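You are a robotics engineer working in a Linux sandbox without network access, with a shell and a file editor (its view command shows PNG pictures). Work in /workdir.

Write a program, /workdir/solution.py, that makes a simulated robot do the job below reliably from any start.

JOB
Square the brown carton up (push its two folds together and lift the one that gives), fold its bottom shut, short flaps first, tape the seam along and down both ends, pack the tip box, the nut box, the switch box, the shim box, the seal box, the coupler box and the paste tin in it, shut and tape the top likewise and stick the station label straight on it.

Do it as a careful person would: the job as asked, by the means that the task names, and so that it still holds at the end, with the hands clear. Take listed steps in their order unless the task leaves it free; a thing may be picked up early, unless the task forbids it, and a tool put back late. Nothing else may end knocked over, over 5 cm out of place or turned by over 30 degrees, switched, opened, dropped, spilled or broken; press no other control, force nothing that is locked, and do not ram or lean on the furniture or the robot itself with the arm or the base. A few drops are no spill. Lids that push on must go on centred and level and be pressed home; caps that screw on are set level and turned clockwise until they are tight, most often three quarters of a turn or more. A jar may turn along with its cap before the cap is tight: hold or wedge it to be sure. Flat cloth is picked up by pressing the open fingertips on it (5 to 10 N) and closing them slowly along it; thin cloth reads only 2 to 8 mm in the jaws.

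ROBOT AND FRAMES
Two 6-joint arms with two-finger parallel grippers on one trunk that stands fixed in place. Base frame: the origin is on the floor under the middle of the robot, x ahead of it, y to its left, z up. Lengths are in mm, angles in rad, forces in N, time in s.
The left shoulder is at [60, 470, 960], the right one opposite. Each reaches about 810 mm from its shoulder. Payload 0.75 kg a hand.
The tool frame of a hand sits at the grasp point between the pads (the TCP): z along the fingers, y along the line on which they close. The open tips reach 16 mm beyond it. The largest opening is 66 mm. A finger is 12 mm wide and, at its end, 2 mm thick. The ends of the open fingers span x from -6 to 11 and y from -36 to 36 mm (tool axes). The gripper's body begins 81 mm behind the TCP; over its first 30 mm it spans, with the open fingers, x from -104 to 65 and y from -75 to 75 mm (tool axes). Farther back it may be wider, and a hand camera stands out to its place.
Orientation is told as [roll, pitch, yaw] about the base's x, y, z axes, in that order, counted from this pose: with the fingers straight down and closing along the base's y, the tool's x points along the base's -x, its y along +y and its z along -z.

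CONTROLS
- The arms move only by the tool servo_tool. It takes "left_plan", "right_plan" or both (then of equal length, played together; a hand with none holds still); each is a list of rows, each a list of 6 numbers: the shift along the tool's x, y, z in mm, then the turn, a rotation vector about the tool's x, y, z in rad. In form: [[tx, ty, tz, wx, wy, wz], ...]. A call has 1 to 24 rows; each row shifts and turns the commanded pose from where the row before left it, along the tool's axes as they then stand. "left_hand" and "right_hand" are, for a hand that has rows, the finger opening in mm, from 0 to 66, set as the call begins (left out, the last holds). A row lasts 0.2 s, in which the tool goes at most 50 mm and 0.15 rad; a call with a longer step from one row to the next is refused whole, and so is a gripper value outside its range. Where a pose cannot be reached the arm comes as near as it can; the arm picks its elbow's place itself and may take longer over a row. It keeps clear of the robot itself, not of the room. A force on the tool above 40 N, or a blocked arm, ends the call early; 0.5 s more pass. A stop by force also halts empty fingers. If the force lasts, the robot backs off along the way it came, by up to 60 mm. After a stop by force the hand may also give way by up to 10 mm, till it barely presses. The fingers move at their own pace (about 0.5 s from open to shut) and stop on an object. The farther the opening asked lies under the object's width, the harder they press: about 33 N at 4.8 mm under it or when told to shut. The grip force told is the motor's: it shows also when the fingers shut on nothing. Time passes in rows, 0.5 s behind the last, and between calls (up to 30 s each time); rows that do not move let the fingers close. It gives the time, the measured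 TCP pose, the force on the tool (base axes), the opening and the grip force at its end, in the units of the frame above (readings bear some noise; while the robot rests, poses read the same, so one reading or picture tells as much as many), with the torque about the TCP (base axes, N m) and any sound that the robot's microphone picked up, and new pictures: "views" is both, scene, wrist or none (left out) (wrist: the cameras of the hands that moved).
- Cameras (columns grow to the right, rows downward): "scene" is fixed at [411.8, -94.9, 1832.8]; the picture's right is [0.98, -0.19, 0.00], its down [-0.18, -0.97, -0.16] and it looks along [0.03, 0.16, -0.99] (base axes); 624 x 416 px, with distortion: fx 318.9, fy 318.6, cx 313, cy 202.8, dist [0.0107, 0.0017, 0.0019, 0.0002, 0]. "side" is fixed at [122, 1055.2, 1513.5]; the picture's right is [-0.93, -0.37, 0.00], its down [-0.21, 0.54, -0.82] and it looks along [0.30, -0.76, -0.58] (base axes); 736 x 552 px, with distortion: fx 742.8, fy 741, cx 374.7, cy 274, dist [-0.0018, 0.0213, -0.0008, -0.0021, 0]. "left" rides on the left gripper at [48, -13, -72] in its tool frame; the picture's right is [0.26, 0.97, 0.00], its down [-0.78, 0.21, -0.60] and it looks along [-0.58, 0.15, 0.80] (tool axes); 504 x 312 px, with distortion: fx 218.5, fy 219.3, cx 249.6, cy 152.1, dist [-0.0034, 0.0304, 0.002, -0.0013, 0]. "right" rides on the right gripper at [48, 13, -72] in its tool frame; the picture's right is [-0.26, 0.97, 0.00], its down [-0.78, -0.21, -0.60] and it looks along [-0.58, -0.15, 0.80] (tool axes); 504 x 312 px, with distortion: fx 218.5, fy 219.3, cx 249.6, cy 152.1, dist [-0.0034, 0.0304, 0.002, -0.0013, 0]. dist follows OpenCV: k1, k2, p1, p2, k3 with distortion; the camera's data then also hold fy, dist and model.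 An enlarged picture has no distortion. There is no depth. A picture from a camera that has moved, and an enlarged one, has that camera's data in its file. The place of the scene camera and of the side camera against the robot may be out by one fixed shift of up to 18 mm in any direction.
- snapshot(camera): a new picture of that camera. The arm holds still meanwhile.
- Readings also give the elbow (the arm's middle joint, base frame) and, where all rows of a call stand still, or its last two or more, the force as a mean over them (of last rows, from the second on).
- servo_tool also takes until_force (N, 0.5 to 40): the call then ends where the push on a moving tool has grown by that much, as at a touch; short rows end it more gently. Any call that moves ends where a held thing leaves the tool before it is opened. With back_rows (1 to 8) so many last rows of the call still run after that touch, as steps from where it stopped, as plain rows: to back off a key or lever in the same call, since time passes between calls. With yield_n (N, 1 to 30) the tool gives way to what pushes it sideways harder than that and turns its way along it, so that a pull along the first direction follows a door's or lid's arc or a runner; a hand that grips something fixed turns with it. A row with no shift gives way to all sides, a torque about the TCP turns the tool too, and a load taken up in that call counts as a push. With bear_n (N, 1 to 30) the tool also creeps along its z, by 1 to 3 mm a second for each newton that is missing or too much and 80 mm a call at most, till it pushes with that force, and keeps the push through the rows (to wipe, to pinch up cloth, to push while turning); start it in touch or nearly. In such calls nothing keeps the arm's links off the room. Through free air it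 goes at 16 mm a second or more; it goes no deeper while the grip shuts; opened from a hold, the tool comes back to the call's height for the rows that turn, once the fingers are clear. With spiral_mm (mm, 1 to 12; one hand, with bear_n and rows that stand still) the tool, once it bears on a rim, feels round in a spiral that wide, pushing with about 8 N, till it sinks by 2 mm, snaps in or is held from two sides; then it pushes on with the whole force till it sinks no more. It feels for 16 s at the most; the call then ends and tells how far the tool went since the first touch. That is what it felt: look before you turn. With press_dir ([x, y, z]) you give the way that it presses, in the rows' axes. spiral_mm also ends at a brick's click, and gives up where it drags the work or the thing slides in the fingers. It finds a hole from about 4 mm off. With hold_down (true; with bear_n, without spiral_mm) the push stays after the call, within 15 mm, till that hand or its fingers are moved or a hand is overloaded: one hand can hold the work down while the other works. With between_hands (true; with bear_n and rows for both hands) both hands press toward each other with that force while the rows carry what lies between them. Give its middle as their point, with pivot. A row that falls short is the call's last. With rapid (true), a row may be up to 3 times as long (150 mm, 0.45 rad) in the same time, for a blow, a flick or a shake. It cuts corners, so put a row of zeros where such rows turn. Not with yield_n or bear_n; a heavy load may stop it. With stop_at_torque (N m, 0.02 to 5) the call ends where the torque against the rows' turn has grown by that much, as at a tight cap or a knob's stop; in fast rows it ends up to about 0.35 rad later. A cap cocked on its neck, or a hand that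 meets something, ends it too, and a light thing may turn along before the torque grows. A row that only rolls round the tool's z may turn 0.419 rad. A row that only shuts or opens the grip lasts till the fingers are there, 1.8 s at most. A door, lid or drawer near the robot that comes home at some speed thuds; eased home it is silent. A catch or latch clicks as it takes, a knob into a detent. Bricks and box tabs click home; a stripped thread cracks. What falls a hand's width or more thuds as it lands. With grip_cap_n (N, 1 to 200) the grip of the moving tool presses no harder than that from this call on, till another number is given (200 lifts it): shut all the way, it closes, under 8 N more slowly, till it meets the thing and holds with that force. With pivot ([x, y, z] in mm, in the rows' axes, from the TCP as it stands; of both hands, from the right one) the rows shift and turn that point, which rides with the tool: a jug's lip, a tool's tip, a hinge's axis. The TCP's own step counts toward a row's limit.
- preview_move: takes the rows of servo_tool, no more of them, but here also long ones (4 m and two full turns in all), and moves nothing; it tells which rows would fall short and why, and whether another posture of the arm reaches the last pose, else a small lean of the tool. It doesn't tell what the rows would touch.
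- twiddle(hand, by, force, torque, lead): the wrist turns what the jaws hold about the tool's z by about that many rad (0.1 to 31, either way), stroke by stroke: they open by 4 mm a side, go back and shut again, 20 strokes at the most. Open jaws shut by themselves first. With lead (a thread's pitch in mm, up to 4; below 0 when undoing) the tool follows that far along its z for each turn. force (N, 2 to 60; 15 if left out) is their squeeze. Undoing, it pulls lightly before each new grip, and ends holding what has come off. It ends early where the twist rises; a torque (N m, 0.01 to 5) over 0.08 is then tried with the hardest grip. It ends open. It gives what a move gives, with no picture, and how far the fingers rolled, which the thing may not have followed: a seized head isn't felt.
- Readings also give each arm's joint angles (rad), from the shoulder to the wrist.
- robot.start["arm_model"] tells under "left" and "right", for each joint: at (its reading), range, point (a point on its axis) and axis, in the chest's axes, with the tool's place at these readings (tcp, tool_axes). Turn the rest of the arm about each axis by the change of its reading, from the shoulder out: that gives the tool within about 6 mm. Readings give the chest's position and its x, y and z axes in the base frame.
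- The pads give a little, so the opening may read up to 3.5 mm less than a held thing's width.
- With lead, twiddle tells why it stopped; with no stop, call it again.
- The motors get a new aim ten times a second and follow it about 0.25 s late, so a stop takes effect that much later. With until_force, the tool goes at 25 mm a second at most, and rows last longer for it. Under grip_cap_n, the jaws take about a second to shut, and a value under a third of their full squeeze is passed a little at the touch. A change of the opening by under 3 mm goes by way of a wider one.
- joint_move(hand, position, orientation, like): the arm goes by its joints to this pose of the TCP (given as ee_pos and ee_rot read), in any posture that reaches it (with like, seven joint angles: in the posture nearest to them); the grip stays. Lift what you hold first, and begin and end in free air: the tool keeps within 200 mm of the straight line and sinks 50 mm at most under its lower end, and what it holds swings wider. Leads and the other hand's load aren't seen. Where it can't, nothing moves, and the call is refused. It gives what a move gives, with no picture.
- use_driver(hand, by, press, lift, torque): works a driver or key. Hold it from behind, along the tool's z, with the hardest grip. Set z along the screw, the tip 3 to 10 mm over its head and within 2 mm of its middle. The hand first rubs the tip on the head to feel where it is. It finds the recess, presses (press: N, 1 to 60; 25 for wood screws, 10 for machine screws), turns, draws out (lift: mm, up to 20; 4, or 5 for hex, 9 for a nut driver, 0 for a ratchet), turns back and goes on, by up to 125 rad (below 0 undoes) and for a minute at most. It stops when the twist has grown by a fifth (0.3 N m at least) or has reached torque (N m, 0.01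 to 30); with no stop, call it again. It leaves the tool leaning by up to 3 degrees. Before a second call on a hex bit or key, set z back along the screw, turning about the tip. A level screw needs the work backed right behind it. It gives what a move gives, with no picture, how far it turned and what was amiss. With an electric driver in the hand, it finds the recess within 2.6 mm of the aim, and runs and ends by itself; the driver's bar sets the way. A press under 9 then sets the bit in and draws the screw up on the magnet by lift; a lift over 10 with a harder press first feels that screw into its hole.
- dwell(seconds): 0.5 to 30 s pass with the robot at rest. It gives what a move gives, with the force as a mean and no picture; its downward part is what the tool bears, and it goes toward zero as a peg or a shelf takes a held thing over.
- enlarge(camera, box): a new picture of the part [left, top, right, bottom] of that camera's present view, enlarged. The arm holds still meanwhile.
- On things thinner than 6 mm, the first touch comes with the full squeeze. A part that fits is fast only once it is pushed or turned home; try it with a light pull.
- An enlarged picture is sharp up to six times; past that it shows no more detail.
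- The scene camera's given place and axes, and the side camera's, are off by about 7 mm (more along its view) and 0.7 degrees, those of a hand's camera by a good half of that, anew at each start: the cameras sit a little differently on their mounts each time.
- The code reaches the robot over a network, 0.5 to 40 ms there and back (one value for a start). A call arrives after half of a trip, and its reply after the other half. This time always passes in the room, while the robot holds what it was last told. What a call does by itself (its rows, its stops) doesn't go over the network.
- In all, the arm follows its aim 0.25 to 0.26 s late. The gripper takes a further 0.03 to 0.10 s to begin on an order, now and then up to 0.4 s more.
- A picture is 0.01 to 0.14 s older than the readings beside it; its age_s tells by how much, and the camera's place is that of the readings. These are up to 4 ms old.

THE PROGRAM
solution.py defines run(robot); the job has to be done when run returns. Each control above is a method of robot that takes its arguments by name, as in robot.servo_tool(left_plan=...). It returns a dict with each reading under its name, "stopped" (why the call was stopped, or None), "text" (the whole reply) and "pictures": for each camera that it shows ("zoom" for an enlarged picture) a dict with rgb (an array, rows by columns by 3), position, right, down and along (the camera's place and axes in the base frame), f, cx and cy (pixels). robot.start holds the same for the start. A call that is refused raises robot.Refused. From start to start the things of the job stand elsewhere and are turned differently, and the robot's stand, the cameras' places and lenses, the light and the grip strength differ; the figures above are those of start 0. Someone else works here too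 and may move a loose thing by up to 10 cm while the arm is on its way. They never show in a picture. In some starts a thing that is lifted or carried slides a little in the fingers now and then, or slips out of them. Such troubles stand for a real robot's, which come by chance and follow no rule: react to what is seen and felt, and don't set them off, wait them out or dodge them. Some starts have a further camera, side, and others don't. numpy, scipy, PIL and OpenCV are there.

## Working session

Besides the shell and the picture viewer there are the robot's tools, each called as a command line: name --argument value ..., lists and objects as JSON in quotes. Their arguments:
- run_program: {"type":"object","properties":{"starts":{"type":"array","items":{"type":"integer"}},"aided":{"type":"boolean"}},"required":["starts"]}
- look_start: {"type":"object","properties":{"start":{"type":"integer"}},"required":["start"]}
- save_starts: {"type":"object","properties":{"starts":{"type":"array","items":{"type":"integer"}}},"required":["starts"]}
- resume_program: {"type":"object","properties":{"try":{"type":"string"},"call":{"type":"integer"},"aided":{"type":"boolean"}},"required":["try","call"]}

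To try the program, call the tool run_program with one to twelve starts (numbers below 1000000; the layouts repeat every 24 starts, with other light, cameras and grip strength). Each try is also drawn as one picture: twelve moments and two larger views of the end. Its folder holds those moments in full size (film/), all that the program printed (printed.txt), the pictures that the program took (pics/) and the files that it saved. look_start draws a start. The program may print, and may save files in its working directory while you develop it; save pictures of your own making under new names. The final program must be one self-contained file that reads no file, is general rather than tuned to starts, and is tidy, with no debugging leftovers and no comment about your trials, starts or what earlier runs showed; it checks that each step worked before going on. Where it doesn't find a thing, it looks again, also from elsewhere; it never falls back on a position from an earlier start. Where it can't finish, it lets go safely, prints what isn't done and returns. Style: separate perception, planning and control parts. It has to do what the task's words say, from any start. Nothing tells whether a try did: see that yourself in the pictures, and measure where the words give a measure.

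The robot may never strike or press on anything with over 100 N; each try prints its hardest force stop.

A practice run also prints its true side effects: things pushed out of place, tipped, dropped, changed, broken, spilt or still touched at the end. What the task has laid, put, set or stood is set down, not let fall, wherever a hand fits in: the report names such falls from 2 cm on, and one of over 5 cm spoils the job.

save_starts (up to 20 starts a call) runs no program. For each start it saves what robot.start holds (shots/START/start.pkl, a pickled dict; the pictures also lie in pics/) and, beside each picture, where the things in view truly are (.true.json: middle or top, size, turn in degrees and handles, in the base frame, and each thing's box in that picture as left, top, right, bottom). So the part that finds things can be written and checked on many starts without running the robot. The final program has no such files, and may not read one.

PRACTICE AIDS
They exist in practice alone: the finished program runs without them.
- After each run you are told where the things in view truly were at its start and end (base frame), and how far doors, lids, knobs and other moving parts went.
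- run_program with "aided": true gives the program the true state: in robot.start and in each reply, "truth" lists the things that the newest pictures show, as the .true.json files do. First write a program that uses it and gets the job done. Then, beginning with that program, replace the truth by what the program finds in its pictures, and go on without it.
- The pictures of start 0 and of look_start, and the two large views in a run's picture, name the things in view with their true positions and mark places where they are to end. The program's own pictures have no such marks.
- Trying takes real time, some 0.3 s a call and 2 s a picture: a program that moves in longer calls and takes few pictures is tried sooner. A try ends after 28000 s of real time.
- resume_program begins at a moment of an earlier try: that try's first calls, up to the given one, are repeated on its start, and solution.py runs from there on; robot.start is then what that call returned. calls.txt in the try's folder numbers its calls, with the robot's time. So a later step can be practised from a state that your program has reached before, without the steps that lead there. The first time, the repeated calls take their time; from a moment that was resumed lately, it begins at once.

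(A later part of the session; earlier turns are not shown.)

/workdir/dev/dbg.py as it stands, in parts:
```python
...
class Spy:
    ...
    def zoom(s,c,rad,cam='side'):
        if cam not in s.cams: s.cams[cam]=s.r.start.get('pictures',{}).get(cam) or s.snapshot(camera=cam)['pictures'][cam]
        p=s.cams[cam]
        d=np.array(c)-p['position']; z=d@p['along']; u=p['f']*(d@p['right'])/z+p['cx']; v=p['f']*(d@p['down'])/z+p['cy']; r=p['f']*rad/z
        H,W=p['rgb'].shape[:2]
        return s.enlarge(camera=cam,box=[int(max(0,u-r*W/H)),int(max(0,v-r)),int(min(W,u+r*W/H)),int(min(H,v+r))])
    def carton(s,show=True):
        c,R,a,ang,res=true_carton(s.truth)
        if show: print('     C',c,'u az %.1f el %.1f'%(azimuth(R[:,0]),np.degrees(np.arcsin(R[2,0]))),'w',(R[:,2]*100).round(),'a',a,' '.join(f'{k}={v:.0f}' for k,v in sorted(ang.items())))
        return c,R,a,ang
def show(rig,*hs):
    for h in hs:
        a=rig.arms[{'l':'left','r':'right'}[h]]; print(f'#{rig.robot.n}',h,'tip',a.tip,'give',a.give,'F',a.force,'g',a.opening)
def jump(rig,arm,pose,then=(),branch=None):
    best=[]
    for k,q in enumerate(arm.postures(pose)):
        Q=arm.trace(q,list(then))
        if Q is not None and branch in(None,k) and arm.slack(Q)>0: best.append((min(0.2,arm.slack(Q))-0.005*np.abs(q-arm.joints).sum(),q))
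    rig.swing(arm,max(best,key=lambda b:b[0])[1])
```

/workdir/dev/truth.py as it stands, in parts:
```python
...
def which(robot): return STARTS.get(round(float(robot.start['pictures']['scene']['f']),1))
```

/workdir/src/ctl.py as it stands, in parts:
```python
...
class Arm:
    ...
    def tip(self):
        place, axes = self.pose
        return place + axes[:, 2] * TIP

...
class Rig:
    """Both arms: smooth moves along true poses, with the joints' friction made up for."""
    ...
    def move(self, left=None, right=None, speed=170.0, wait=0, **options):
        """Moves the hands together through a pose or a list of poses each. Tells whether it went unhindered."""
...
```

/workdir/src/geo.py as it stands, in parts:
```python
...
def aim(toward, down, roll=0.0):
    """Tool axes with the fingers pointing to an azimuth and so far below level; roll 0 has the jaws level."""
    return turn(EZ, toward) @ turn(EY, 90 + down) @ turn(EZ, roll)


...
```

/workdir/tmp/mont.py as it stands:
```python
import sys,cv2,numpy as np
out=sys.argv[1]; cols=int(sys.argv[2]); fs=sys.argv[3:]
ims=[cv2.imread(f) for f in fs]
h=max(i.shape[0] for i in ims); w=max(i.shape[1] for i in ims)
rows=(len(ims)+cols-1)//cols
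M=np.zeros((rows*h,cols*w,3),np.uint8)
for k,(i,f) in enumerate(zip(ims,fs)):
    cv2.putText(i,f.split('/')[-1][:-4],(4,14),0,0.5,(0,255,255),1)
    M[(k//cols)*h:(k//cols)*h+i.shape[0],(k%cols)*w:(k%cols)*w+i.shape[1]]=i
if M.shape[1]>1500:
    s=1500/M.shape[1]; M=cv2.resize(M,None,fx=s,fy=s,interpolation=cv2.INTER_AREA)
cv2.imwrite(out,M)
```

View /workdir/tmp/a.png

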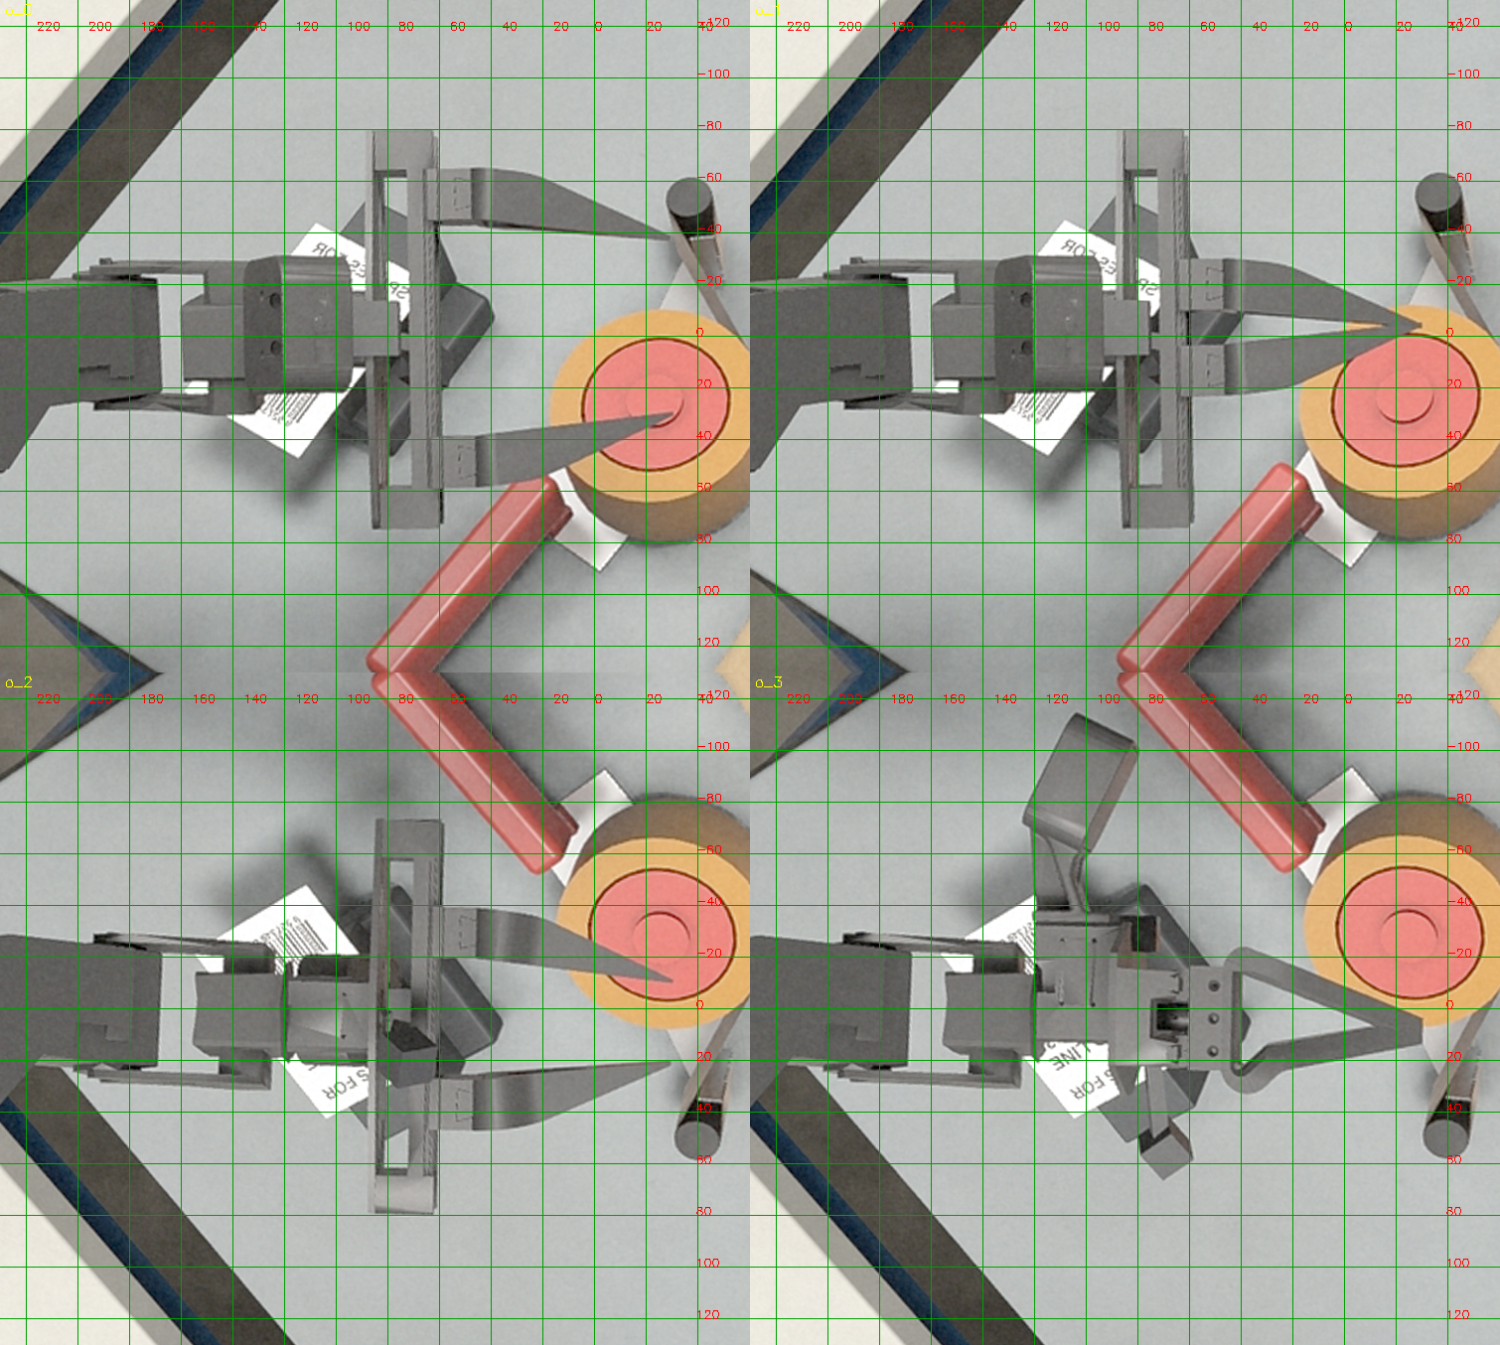

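```bash
cd /workdir
cat > dev/e15.py <<'E'
def run(robot):
    s=Spy(robot); r=Rig(s); L,Rr=r.left,r.right; v=which(robot)
    RL=aim(90,113); RR=aim(90,76 if v==13 else 58); z=746 if v==13 else 749
    jump(r,L,tip([400,238,830],RL)); jump(r,Rr,tip([385,-200,880],RR))
    r.move(left=tip([400,238,760],RL),right=tip([385,-200,840],RR),left_hand=60,right_hand=0)
    r.move(left=tip([400,238,741],RL),right=tip([385,-200,z],RR),speed=60); show(r,'l','r')
    r.move(right=tip([385,-175,z+1],RR),speed=40,views='both'); show(r,'l','r'); s.carton()
    s.zoom([400,225,745],30); s.zoom([400,-185,745],30)
    for y,dz in ((-168,8),(-160,14),(-150,20),(-140,26),(-130,35),(-130,60),(-130,90)):
        r.move(right=tip([385-(y+175)*0.5,y,z+dz],RR),speed=50); show(r,'l','r'); a=s.carton()[2]
        if a>8: break
    s.zoom([413,0,800],200)
E
./mx e15.py
```

```text
(no output)
```

run_program --starts '[13,12]' --aided true

```text
start 13: the program ran to its end; ended at 16 s after 13 calls; force stops 0; side effects: spares is still touched; spares right is still touched; spares back is still touched; spares left is still touched; spares left bottom is still touched; spares switch is still touched; picture: runs/022_start13/film.png
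truly, at the start (base frame, mm): brown carton middle [413.0, 105.0, 742.0], turned -90.0 degrees; tip box middle [298.0, 305.0, 756.0], turned -87.0 degrees; brown carton inside top [368.0, 105.0, 828.0], turned -90.0 degrees; nut box middle [298.0, 410.0, 758.0], turned -94.0 degrees; switch box middle [378.0, 305.0, 754.0], turned -92.0 degrees; shim box middle [378.0, 410.0, 751.0], turned -85.0 degrees; seal box middle [458.0, 305.0, 755.0], turned -88.0 degrees; coupler box middle [458.0, 410.0, 755.0], turned -93.0 degrees; paste tin middle [538.0, 330.0, 757.0], turned -90.0 degrees; station label middle [403.0, -445.0, 815.0], turned -90.0 degrees; brown carton back bottom flap middle [319.0, -65.0, 752.0], turned to 0.0 degrees (shut 90.0, open 0.0); brown carton front bottom flap middle [319.0, 105.0, 742.0], turned to 0.0 degrees (shut 90.0, open 0.0); brown carton left bottom flap middle [323.0, 140.0, 749.0], turned to 0.0 degrees (shut 90.0, open 0.0); brown carton back wall middle [413.0, -65.0, 752.0], turned to 178.0 degrees (shut 90.0, open 0.0); brown carton left wall middle [413.0, 140.0, 749.0], turned to 2.0 degrees (shut 90.0, open 0.0); brown carton back top flap middle [507.0, -65.0, 752.0], turned to 0.0 degrees (shut 90.0, open 0.0)
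truly, at the end (base frame, mm): brown carton middle [420.0, 121.0, 742.0], turned -93.0 degrees; tip box middle [298.0, 305.0, 756.0], turned -87.0 degrees; brown carton inside top [375.0, 123.0, 829.0], turned -93.0 degrees; nut box middle [298.0, 410.0, 758.0], turned -94.0 degrees; switch box middle [381.0, 312.0, 754.0], turned -93.0 degrees; shim box middle [378.0, 410.0, 751.0], turned -85.0 degrees; seal box middle [458.0, 305.0, 755.0], turned -88.0 degrees; coupler box middle [458.0, 410.0, 755.0], turned -93.0 degrees; paste tin middle [538.0, 330.0, 757.0], turned -90.0 degrees; station label middle [403.0, -445.0, 815.0], turned -90.0 degrees; brown carton right wall middle [411.0, -83.0, 757.0], turned to 10.3 degrees (shut 90.0, open 0.0); brown carton left wall middle [421.0, 158.0, 761.0], turned to 10.3 degrees (shut 90.0, open 0.0); brown carton right bottom flap middle [321.0, -79.0, 757.0], turned to 0.4 degrees (shut 90.0, open 0.0); brown carton left bottom flap middle [332.0, 162.0, 760.0], turned to -0.1 degrees (shut 90.0, open 0.0); brown carton back wall middle [412.0, -46.0, 776.0], turned to 169.7 degrees (shut 90.0, open 0.0); red tape gun middle [431.0, -288.0, 769.0], turned 5.0 degrees
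truly, parts that move: brown carton back bottom flap turns from 90 (shut) to 0 (open) degrees: 0 at the start, 0 to 0 on the way, 0 at the end; brown carton front bottom flap turns from 90 (shut) to 0 (open) degrees: 0 at the start, 0 to 0 on the way, 0 at the end; brown carton left bottom flap turns from 90 (shut) to 0 (open) degrees: 0 at the start, -0.1 to 0 on the way, -0.1 at the end; brown carton back wall turns from 90 (shut) to 0 (open) degrees: 178 at the start, 169.7 to 178 on the way, 169.7 at the end; brown carton left wall turns from 90 (shut) to 0 (open) degrees: 2 at the start, 2 to 10.3 on the way, 10.3 at the end; brown carton back top flap turns from 90 (shut) to 0 (open) degrees: 0 at the start, 0 to 0 on the way, 0 at the end; brown carton left top flap turns from 90 (shut) to 0 (open) degrees: 0 at the start, 0 to 0 on the way, 0 at the end; brown carton front top flap turns from 90 (shut) to 0 (open) degrees: 0 at the start, 0 to 0 on the way, 0 at the end
#4 l tip [400.1 237.8 742.3] give [ 0.1 -0.2  1.3] F [-7.8  4.9  9.1] g 59.5
#4 r tip [ 383.9 -202.7  744.5] give [-1.  -2.6 -1.5] F [-3.2 -2.3  3.9] g 0.0
#5 l tip [402.3 237.9 742.4] give [ 2.2 -0.2  1.4] F [-5.5  3.9  7.4] g 59.9
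#5 r tip [ 387.3 -182.7  744.9] give [ 2.4 -7.5 -2. ] F [-5.4 -8.2  2.9] g 0.0
     C [413.3  23.9 746.4] u az 88.7 el 0.3 w [100.  -2.  -0.] a 2.0 lb=0 rb=-0
#8 l tip [404.2 239.3 742. ] give [4.1 1.3 1. ] F [-4.1  5.1  8. ] g 59.7
#8 r tip [ 387.3 -180.8  749.3] give [  5.8 -12.6  -4.6] F [ 0.1 -6.2 -6.8] g 0.0
     C [411.   25.1 746.9] u az 87.5 el 0.1 w [100.  -4.  -0.] a 2.0 lb=0 rb=-0
#9 l tip [404.9 240.3 742. ] give [4.8 2.4 1. ] F [-5.1  5.8  8.1] g 59.7
#9 r tip [ 385.6 -178.9  755.3] give [  8.1 -18.5  -4.6] F [ 0.7 -8.9 -6.5] g 0.0
     C [410.5  26.5 750.3] u az 87.3 el 0.0 w [100.  -5.   1.] a 3.9 lb=0 rb=-0
#10 l tip [405.7 242.  741.9] give [5.6 4.  0.9] F [-5.1  7.5 10.2] g 59.7
#10 r tip [ 384.  -176.4  758.8] give [ 11.6 -25.9  -7.1] F [  0.  -12.3  -7.2] g 0.0
     C [410.9  28.4 752. ] u az 87.1 el -0.0 w [100.  -5.   0.] a 5.2 lb=-0 rb=0
#11 l tip [408.3 247.5 741.6] give [8.1 9.4 0.6] F [-3.6 10.2  9.8] g 60.0
#11 r tip [ 382.9 -169.9  764.3] give [ 15.4 -29.4  -7.5] F [ -0.3 -13.3  -5.4] g 0.0
     C [414.   33.9 754.6] u az 87.2 el 0.1 w [100.  -5.   1.] a 7.2 lb=-0 rb=0
#12 l tip [410.2 250.  741.7] give [10.  11.9  0.8] F [-3.2 11.  10.7] g 60.0
#12 r tip [ 383.9 -165.3  773.5] give [ 21.3 -34.6  -7.3] F [  0.1 -17.4  -5.1] g 0.0
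     C [416.3  37.5 759. ] u az 87.4 el 0.0 w [100.  -4.   1.] a 10.2 lb=-0 rb=0

start 12: the program ran to its end; ended at 19 s after 15 calls; force stops 0; side effects: spares left is still touched; picture: runs/022_start12/film.png
truly, at the start (base frame, mm): brown carton middle [413.0, 105.0, 742.0], turned -90.0 degrees; tip box middle [298.0, 305.0, 756.0], turned -87.0 degrees; brown carton inside top [368.0, 105.0, 828.0], turned -90.0 degrees; nut box middle [298.0, 410.0, 758.0], turned -94.0 degrees; switch box middle [378.0, 305.0, 754.0], turned -92.0 degrees; shim box middle [378.0, 410.0, 751.0], turned -85.0 degrees; seal box middle [458.0, 305.0, 755.0], turned -88.0 degrees; coupler box middle [458.0, 410.0, 755.0], turned -93.0 degrees; paste tin middle [538.0, 330.0, 757.0], turned -90.0 degrees; station label middle [403.0, -445.0, 815.0], turned -90.0 degrees; brown carton back bottom flap middle [319.0, -65.0, 752.0], turned to 0.0 degrees (shut 90.0, open 0.0); brown carton back wall middle [413.0, -65.0, 752.0], turned to 178.0 degrees (shut 90.0, open 0.0); brown carton front bottom flap middle [319.0, 105.0, 742.0], turned to 0.0 degrees (shut 90.0, open 0.0); brown carton left bottom flap middle [323.0, 140.0, 749.0], turned to 0.0 degrees (shut 90.0, open 0.0); brown carton left wall middle [413.0, 140.0, 749.0], turned to 2.0 degrees (shut 90.0, open 0.0); brown carton left top flap middle [503.0, 140.0, 749.0], turned to 0.0 degrees (shut 90.0, open 0.0)
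truly, at the end (base frame, mm): brown carton middle [413.0, 111.0, 742.0], turned -90.0 degrees; tip box middle [298.0, 305.0, 756.0], turned -87.0 degrees; brown carton inside top [368.0, 111.0, 828.0], turned -90.0 degrees; nut box middle [298.0, 410.0, 758.0], turned -94.0 degrees; switch box middle [402.0, 286.0, 754.0], turned -91.0 degrees; shim box middle [378.0, 410.0, 751.0], turned -85.0 degrees; seal box middle [458.0, 305.0, 755.0], turned -88.0 degrees; coupler box middle [458.0, 410.0, 755.0], turned -93.0 degrees; paste tin middle [538.0, 330.0, 757.0], turned -90.0 degrees; station label middle [403.0, -445.0, 815.0], turned -90.0 degrees; brown carton left wall middle [413.0, 146.0, 749.0], turned to 2.0 degrees (shut 90.0, open 0.0); brown carton left bottom flap middle [323.0, 146.0, 749.0], turned to 0.0 degrees (shut 90.0, open 0.0); brown carton back bottom flap middle [320.0, -59.0, 752.0], turned to 0.0 degrees (shut 90.0, open 0.0); brown carton back wall middle [414.0, -59.0, 752.0], turned to 178.0 degrees (shut 90.0, open 0.0); brown carton left top flap middle [503.0, 147.0, 749.0], turned to 0.0 degrees (shut 90.0, open 0.0); brown carton front bottom flap middle [319.0, 111.0, 742.0], turned to 0.0 degrees (shut 90.0, open 0.0)
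truly, parts that move: brown carton back bottom flap turns from 90 (shut) to 0 (open) degrees: 0 at the start, 0 to 0 on the way, 0 at the end; brown carton back wall turns from 90 (shut) to 0 (open) degrees: 178 at the start, 178 to 178 on the way, 178 at the end; brown carton front bottom flap turns from 90 (shut) to 0 (open) degrees: 0 at the start, 0 to 0 on the way, 0 at the end; brown carton left bottom flap turns from 90 (shut) to 0 (open) degrees: 0 at the start, 0 to 0 on the way, 0 at the end; brown carton left wall turns from 90 (shut) to 0 (open) degrees: 2 at the start, 2 to 2 on the way, 2 at the end; brown carton left top flap turns from 90 (shut) to 0 (open) degrees: 0 at the start, 0 to 0 on the way, 0 at the end; brown carton front top flap turns from 90 (shut) to 0 (open) degrees: 0 at the start, 0 to 0 on the way, 0 at the end; brown carton right wall turns from 90 (shut) to 0 (open) degrees: 2 at the start, 2 to 2 on the way, 2 at the end
#4 l tip [401.4 238.9 742.5] give [1.4 0.9 1.5] F [-6.4  3.2  7.3] g 59.5
#4 r tip [ 386.2 -201.1  748.3] give [ 1.2 -1.1 -0.7] F [-4.3 -2.   4.2] g 0.0
#5 l tip [402.3 239.7 741.8] give [2.2 1.7 0.8] F [-5.2  2.9  3.3] g 60.0
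#5 r tip [ 386.5 -179.7  748.1] give [ 1.5 -4.6 -1.8] F [-5.7 -5.4  3.1] g 0.0
     C [413.5  25.7 746.7] u az 89.8 el 0.5 w [100.  -0.  -0.] a 2.0 lb=0 rb=-0
#8 l tip [403.4 240.8 741.8] give [3.3 2.8 0.8] F [-2.6  2.   4.8] g 59.9
#8 r tip [ 382.5 -170.8  754.2] give [ 1.  -2.8 -2.8] F [-0.3  0.1 -5.8] g 0.0
     C [413.8  26.6 746.4] u az 89.6 el 0.3 w [100.  -1.  -0.] a 2.0 lb=0 rb=-0
#9 l tip [403.4 240.8 741.8] give [3.3 2.8 0.8] F [-3.4  3.   4.6] g 59.8
#9 r tip [ 377.2 -160.3  761.1] give [-0.3 -0.3 -1.9] F [ 0.2 -0.5 -5.5] g 0.0
     C [413.5  26.1 746.8] u az 90.2 el 0.0 w [100.   0.  -0.] a 2.0 bb=0 lb=0 rb=-0
#10 l tip [403.4 240.8 741.8] give [3.3 2.8 0.8] F [-2.9  3.5  5.3] g 59.6
#10 r tip [ 371.6 -149.2  768.9] give [-0.8  0.8 -0.1] F [ 0.5 -0.3 -5.4] g 0.0
     C [413.4  26.1 747. ] u az 90.2 el -0.0 w [100.   0.  -0.] a 2.0 bb=0 lb=0 rb=-0
#11 l tip [404.2 240.4 742.2] give [4.1 2.5 1.2] F [-2.3  3.7  4.8] g 59.6
#11 r tip [ 367.2 -140.9  774.8] give [-0.2 -0.8 -0.2] F [ 1.1  0.1 -5.7] g 0.0
     C [413.4  26.1 747. ] u az 90.2 el -0.0 w [100.   0.  -0.] a 2.0 bb=0 lb=0 rb=-0
#12 l tip [404.2 240.4 742.2] give [4.1 2.5 1.2] F [-3.1  3.4  5.3] g 59.5
#12 r tip [ 362.6 -129.8  782.9] give [ 0.1  0.2 -1. ] F [ 1.6  0.4 -5.1] g 0.0
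     C [413.4  26.1 747. ] u az 90.2 el -0.0 w [100.   0.  -0.] a 2.0 bb=0 lb=0 rb=-0
#13 l tip [404.2 240.4 742.2] give [4.1 2.5 1.2] F [-3.   3.9  5. ] g 59.4
#13 r tip [ 364.  -129.4  807.2] give [ 1.4  0.6 -1.8] F [ 1.6  0.4 -5. ] g 0.0
     C [413.4  26.1 747. ] u az 90.2 el -0.0 w [100.   0.  -0.] a 2.0 bb=0 lb=0 rb=-0
#14 l tip [404.2 240.4 742.2] give [4.1 2.5 1.2] F [-4.   2.9  5.7] g 59.4
#14 r tip [ 362.4 -130.   838.4] give [-0.1  0.  -0.6] F [ 0.5  0.4 -7. ] g 0.0
     C [413.4  26.1 747. ] u az 90.2 el -0.0 w [100.   0.  -0.] a 2.0 bb=0 lb=0 rb=-0
```

```bash
cd /workdir && python3 tmp/mont.py tmp/a.png 3 runs/022_start1[23]/pics/*zoom.png runs/022_start1[23]/pics/00[1-9]_right.png
```

```text
(no output)
```

View /workdir/tmp/a.png

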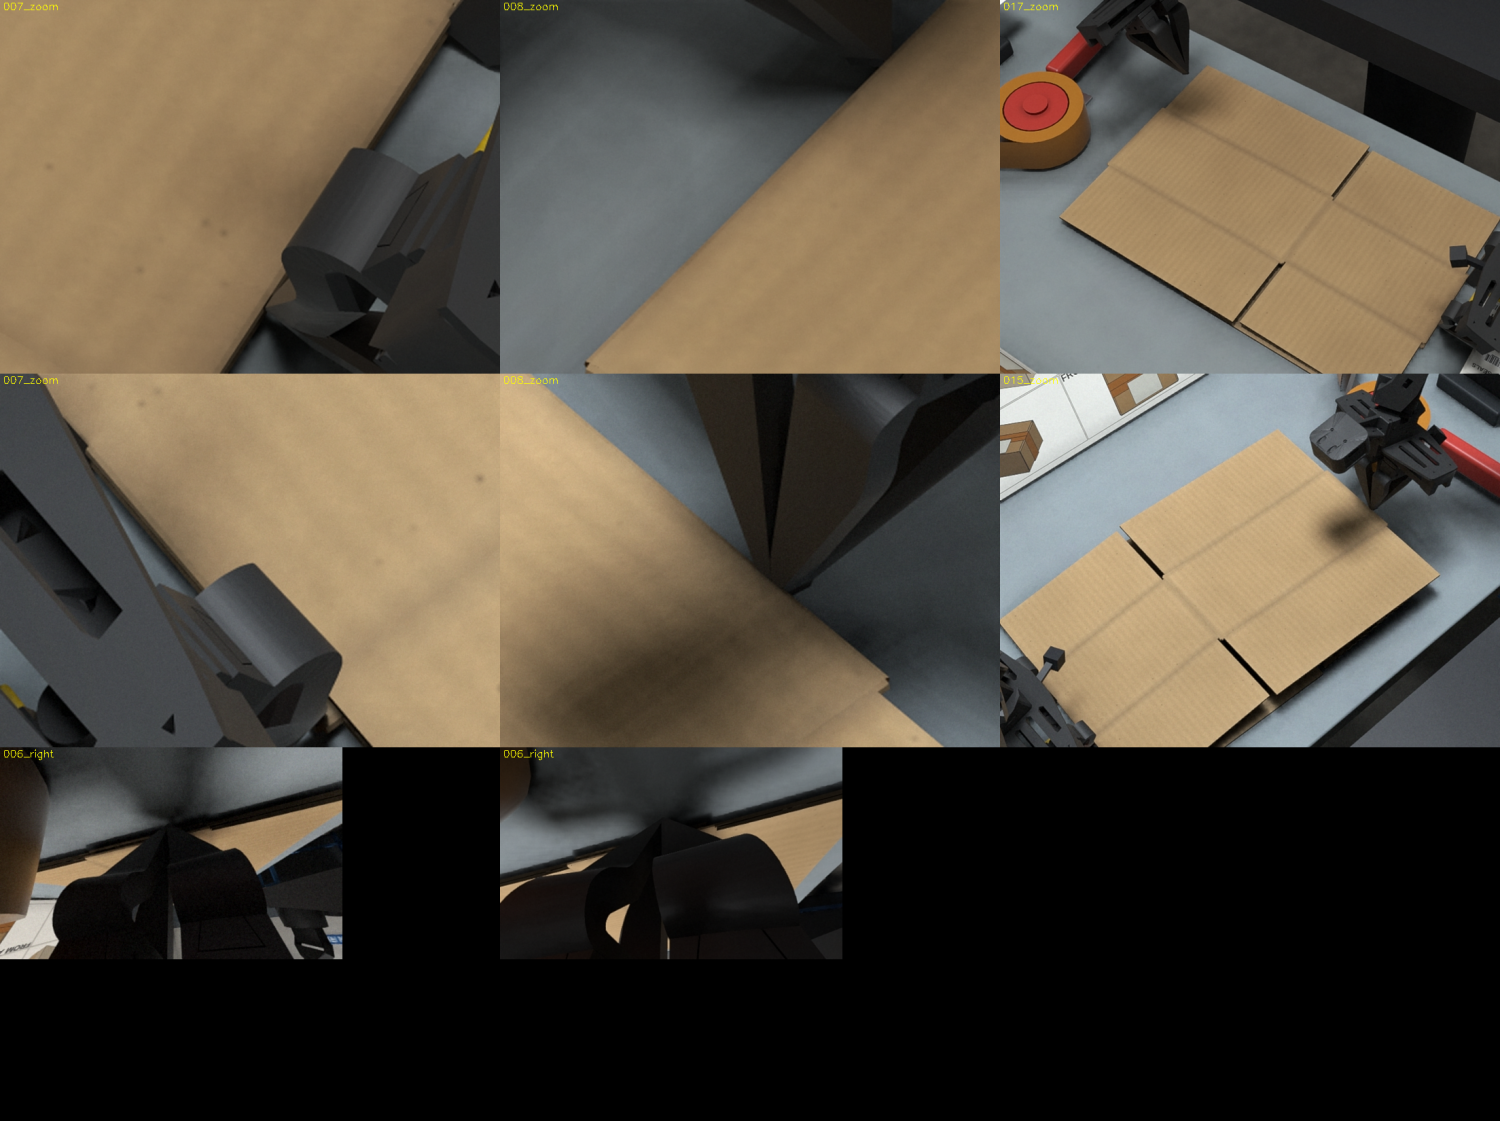

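```bash
cd /workdir; ls; ls dev src tmp
```

```text
dev
mk
mx
pics
runs
sh
shots
solution.py
src
start0
tmp
dev:
dbg.py
e1.py
e10.py
e11.py
e12.py
e13.py
e14.py
e15.py
e2.py
e3.py
e4.py
e5.py
e6.py
e7.py
e8.py
e9.py
kin.py
lib0.py
rob.py
truth.py

src:
ctl.py
geo.py

tmp:
a.png
b.png
c7.txt
c8.txt
cal.py
cam.py
fr.py
fr2.py
fr3.py
g.py
hand.py
m0.png
m1.png
m2.png
m3.png
mont.py
montage.py
o_0.png
o_1.png
o_2.png
o_3.png
ortho.py
ov.py
tab.py
```

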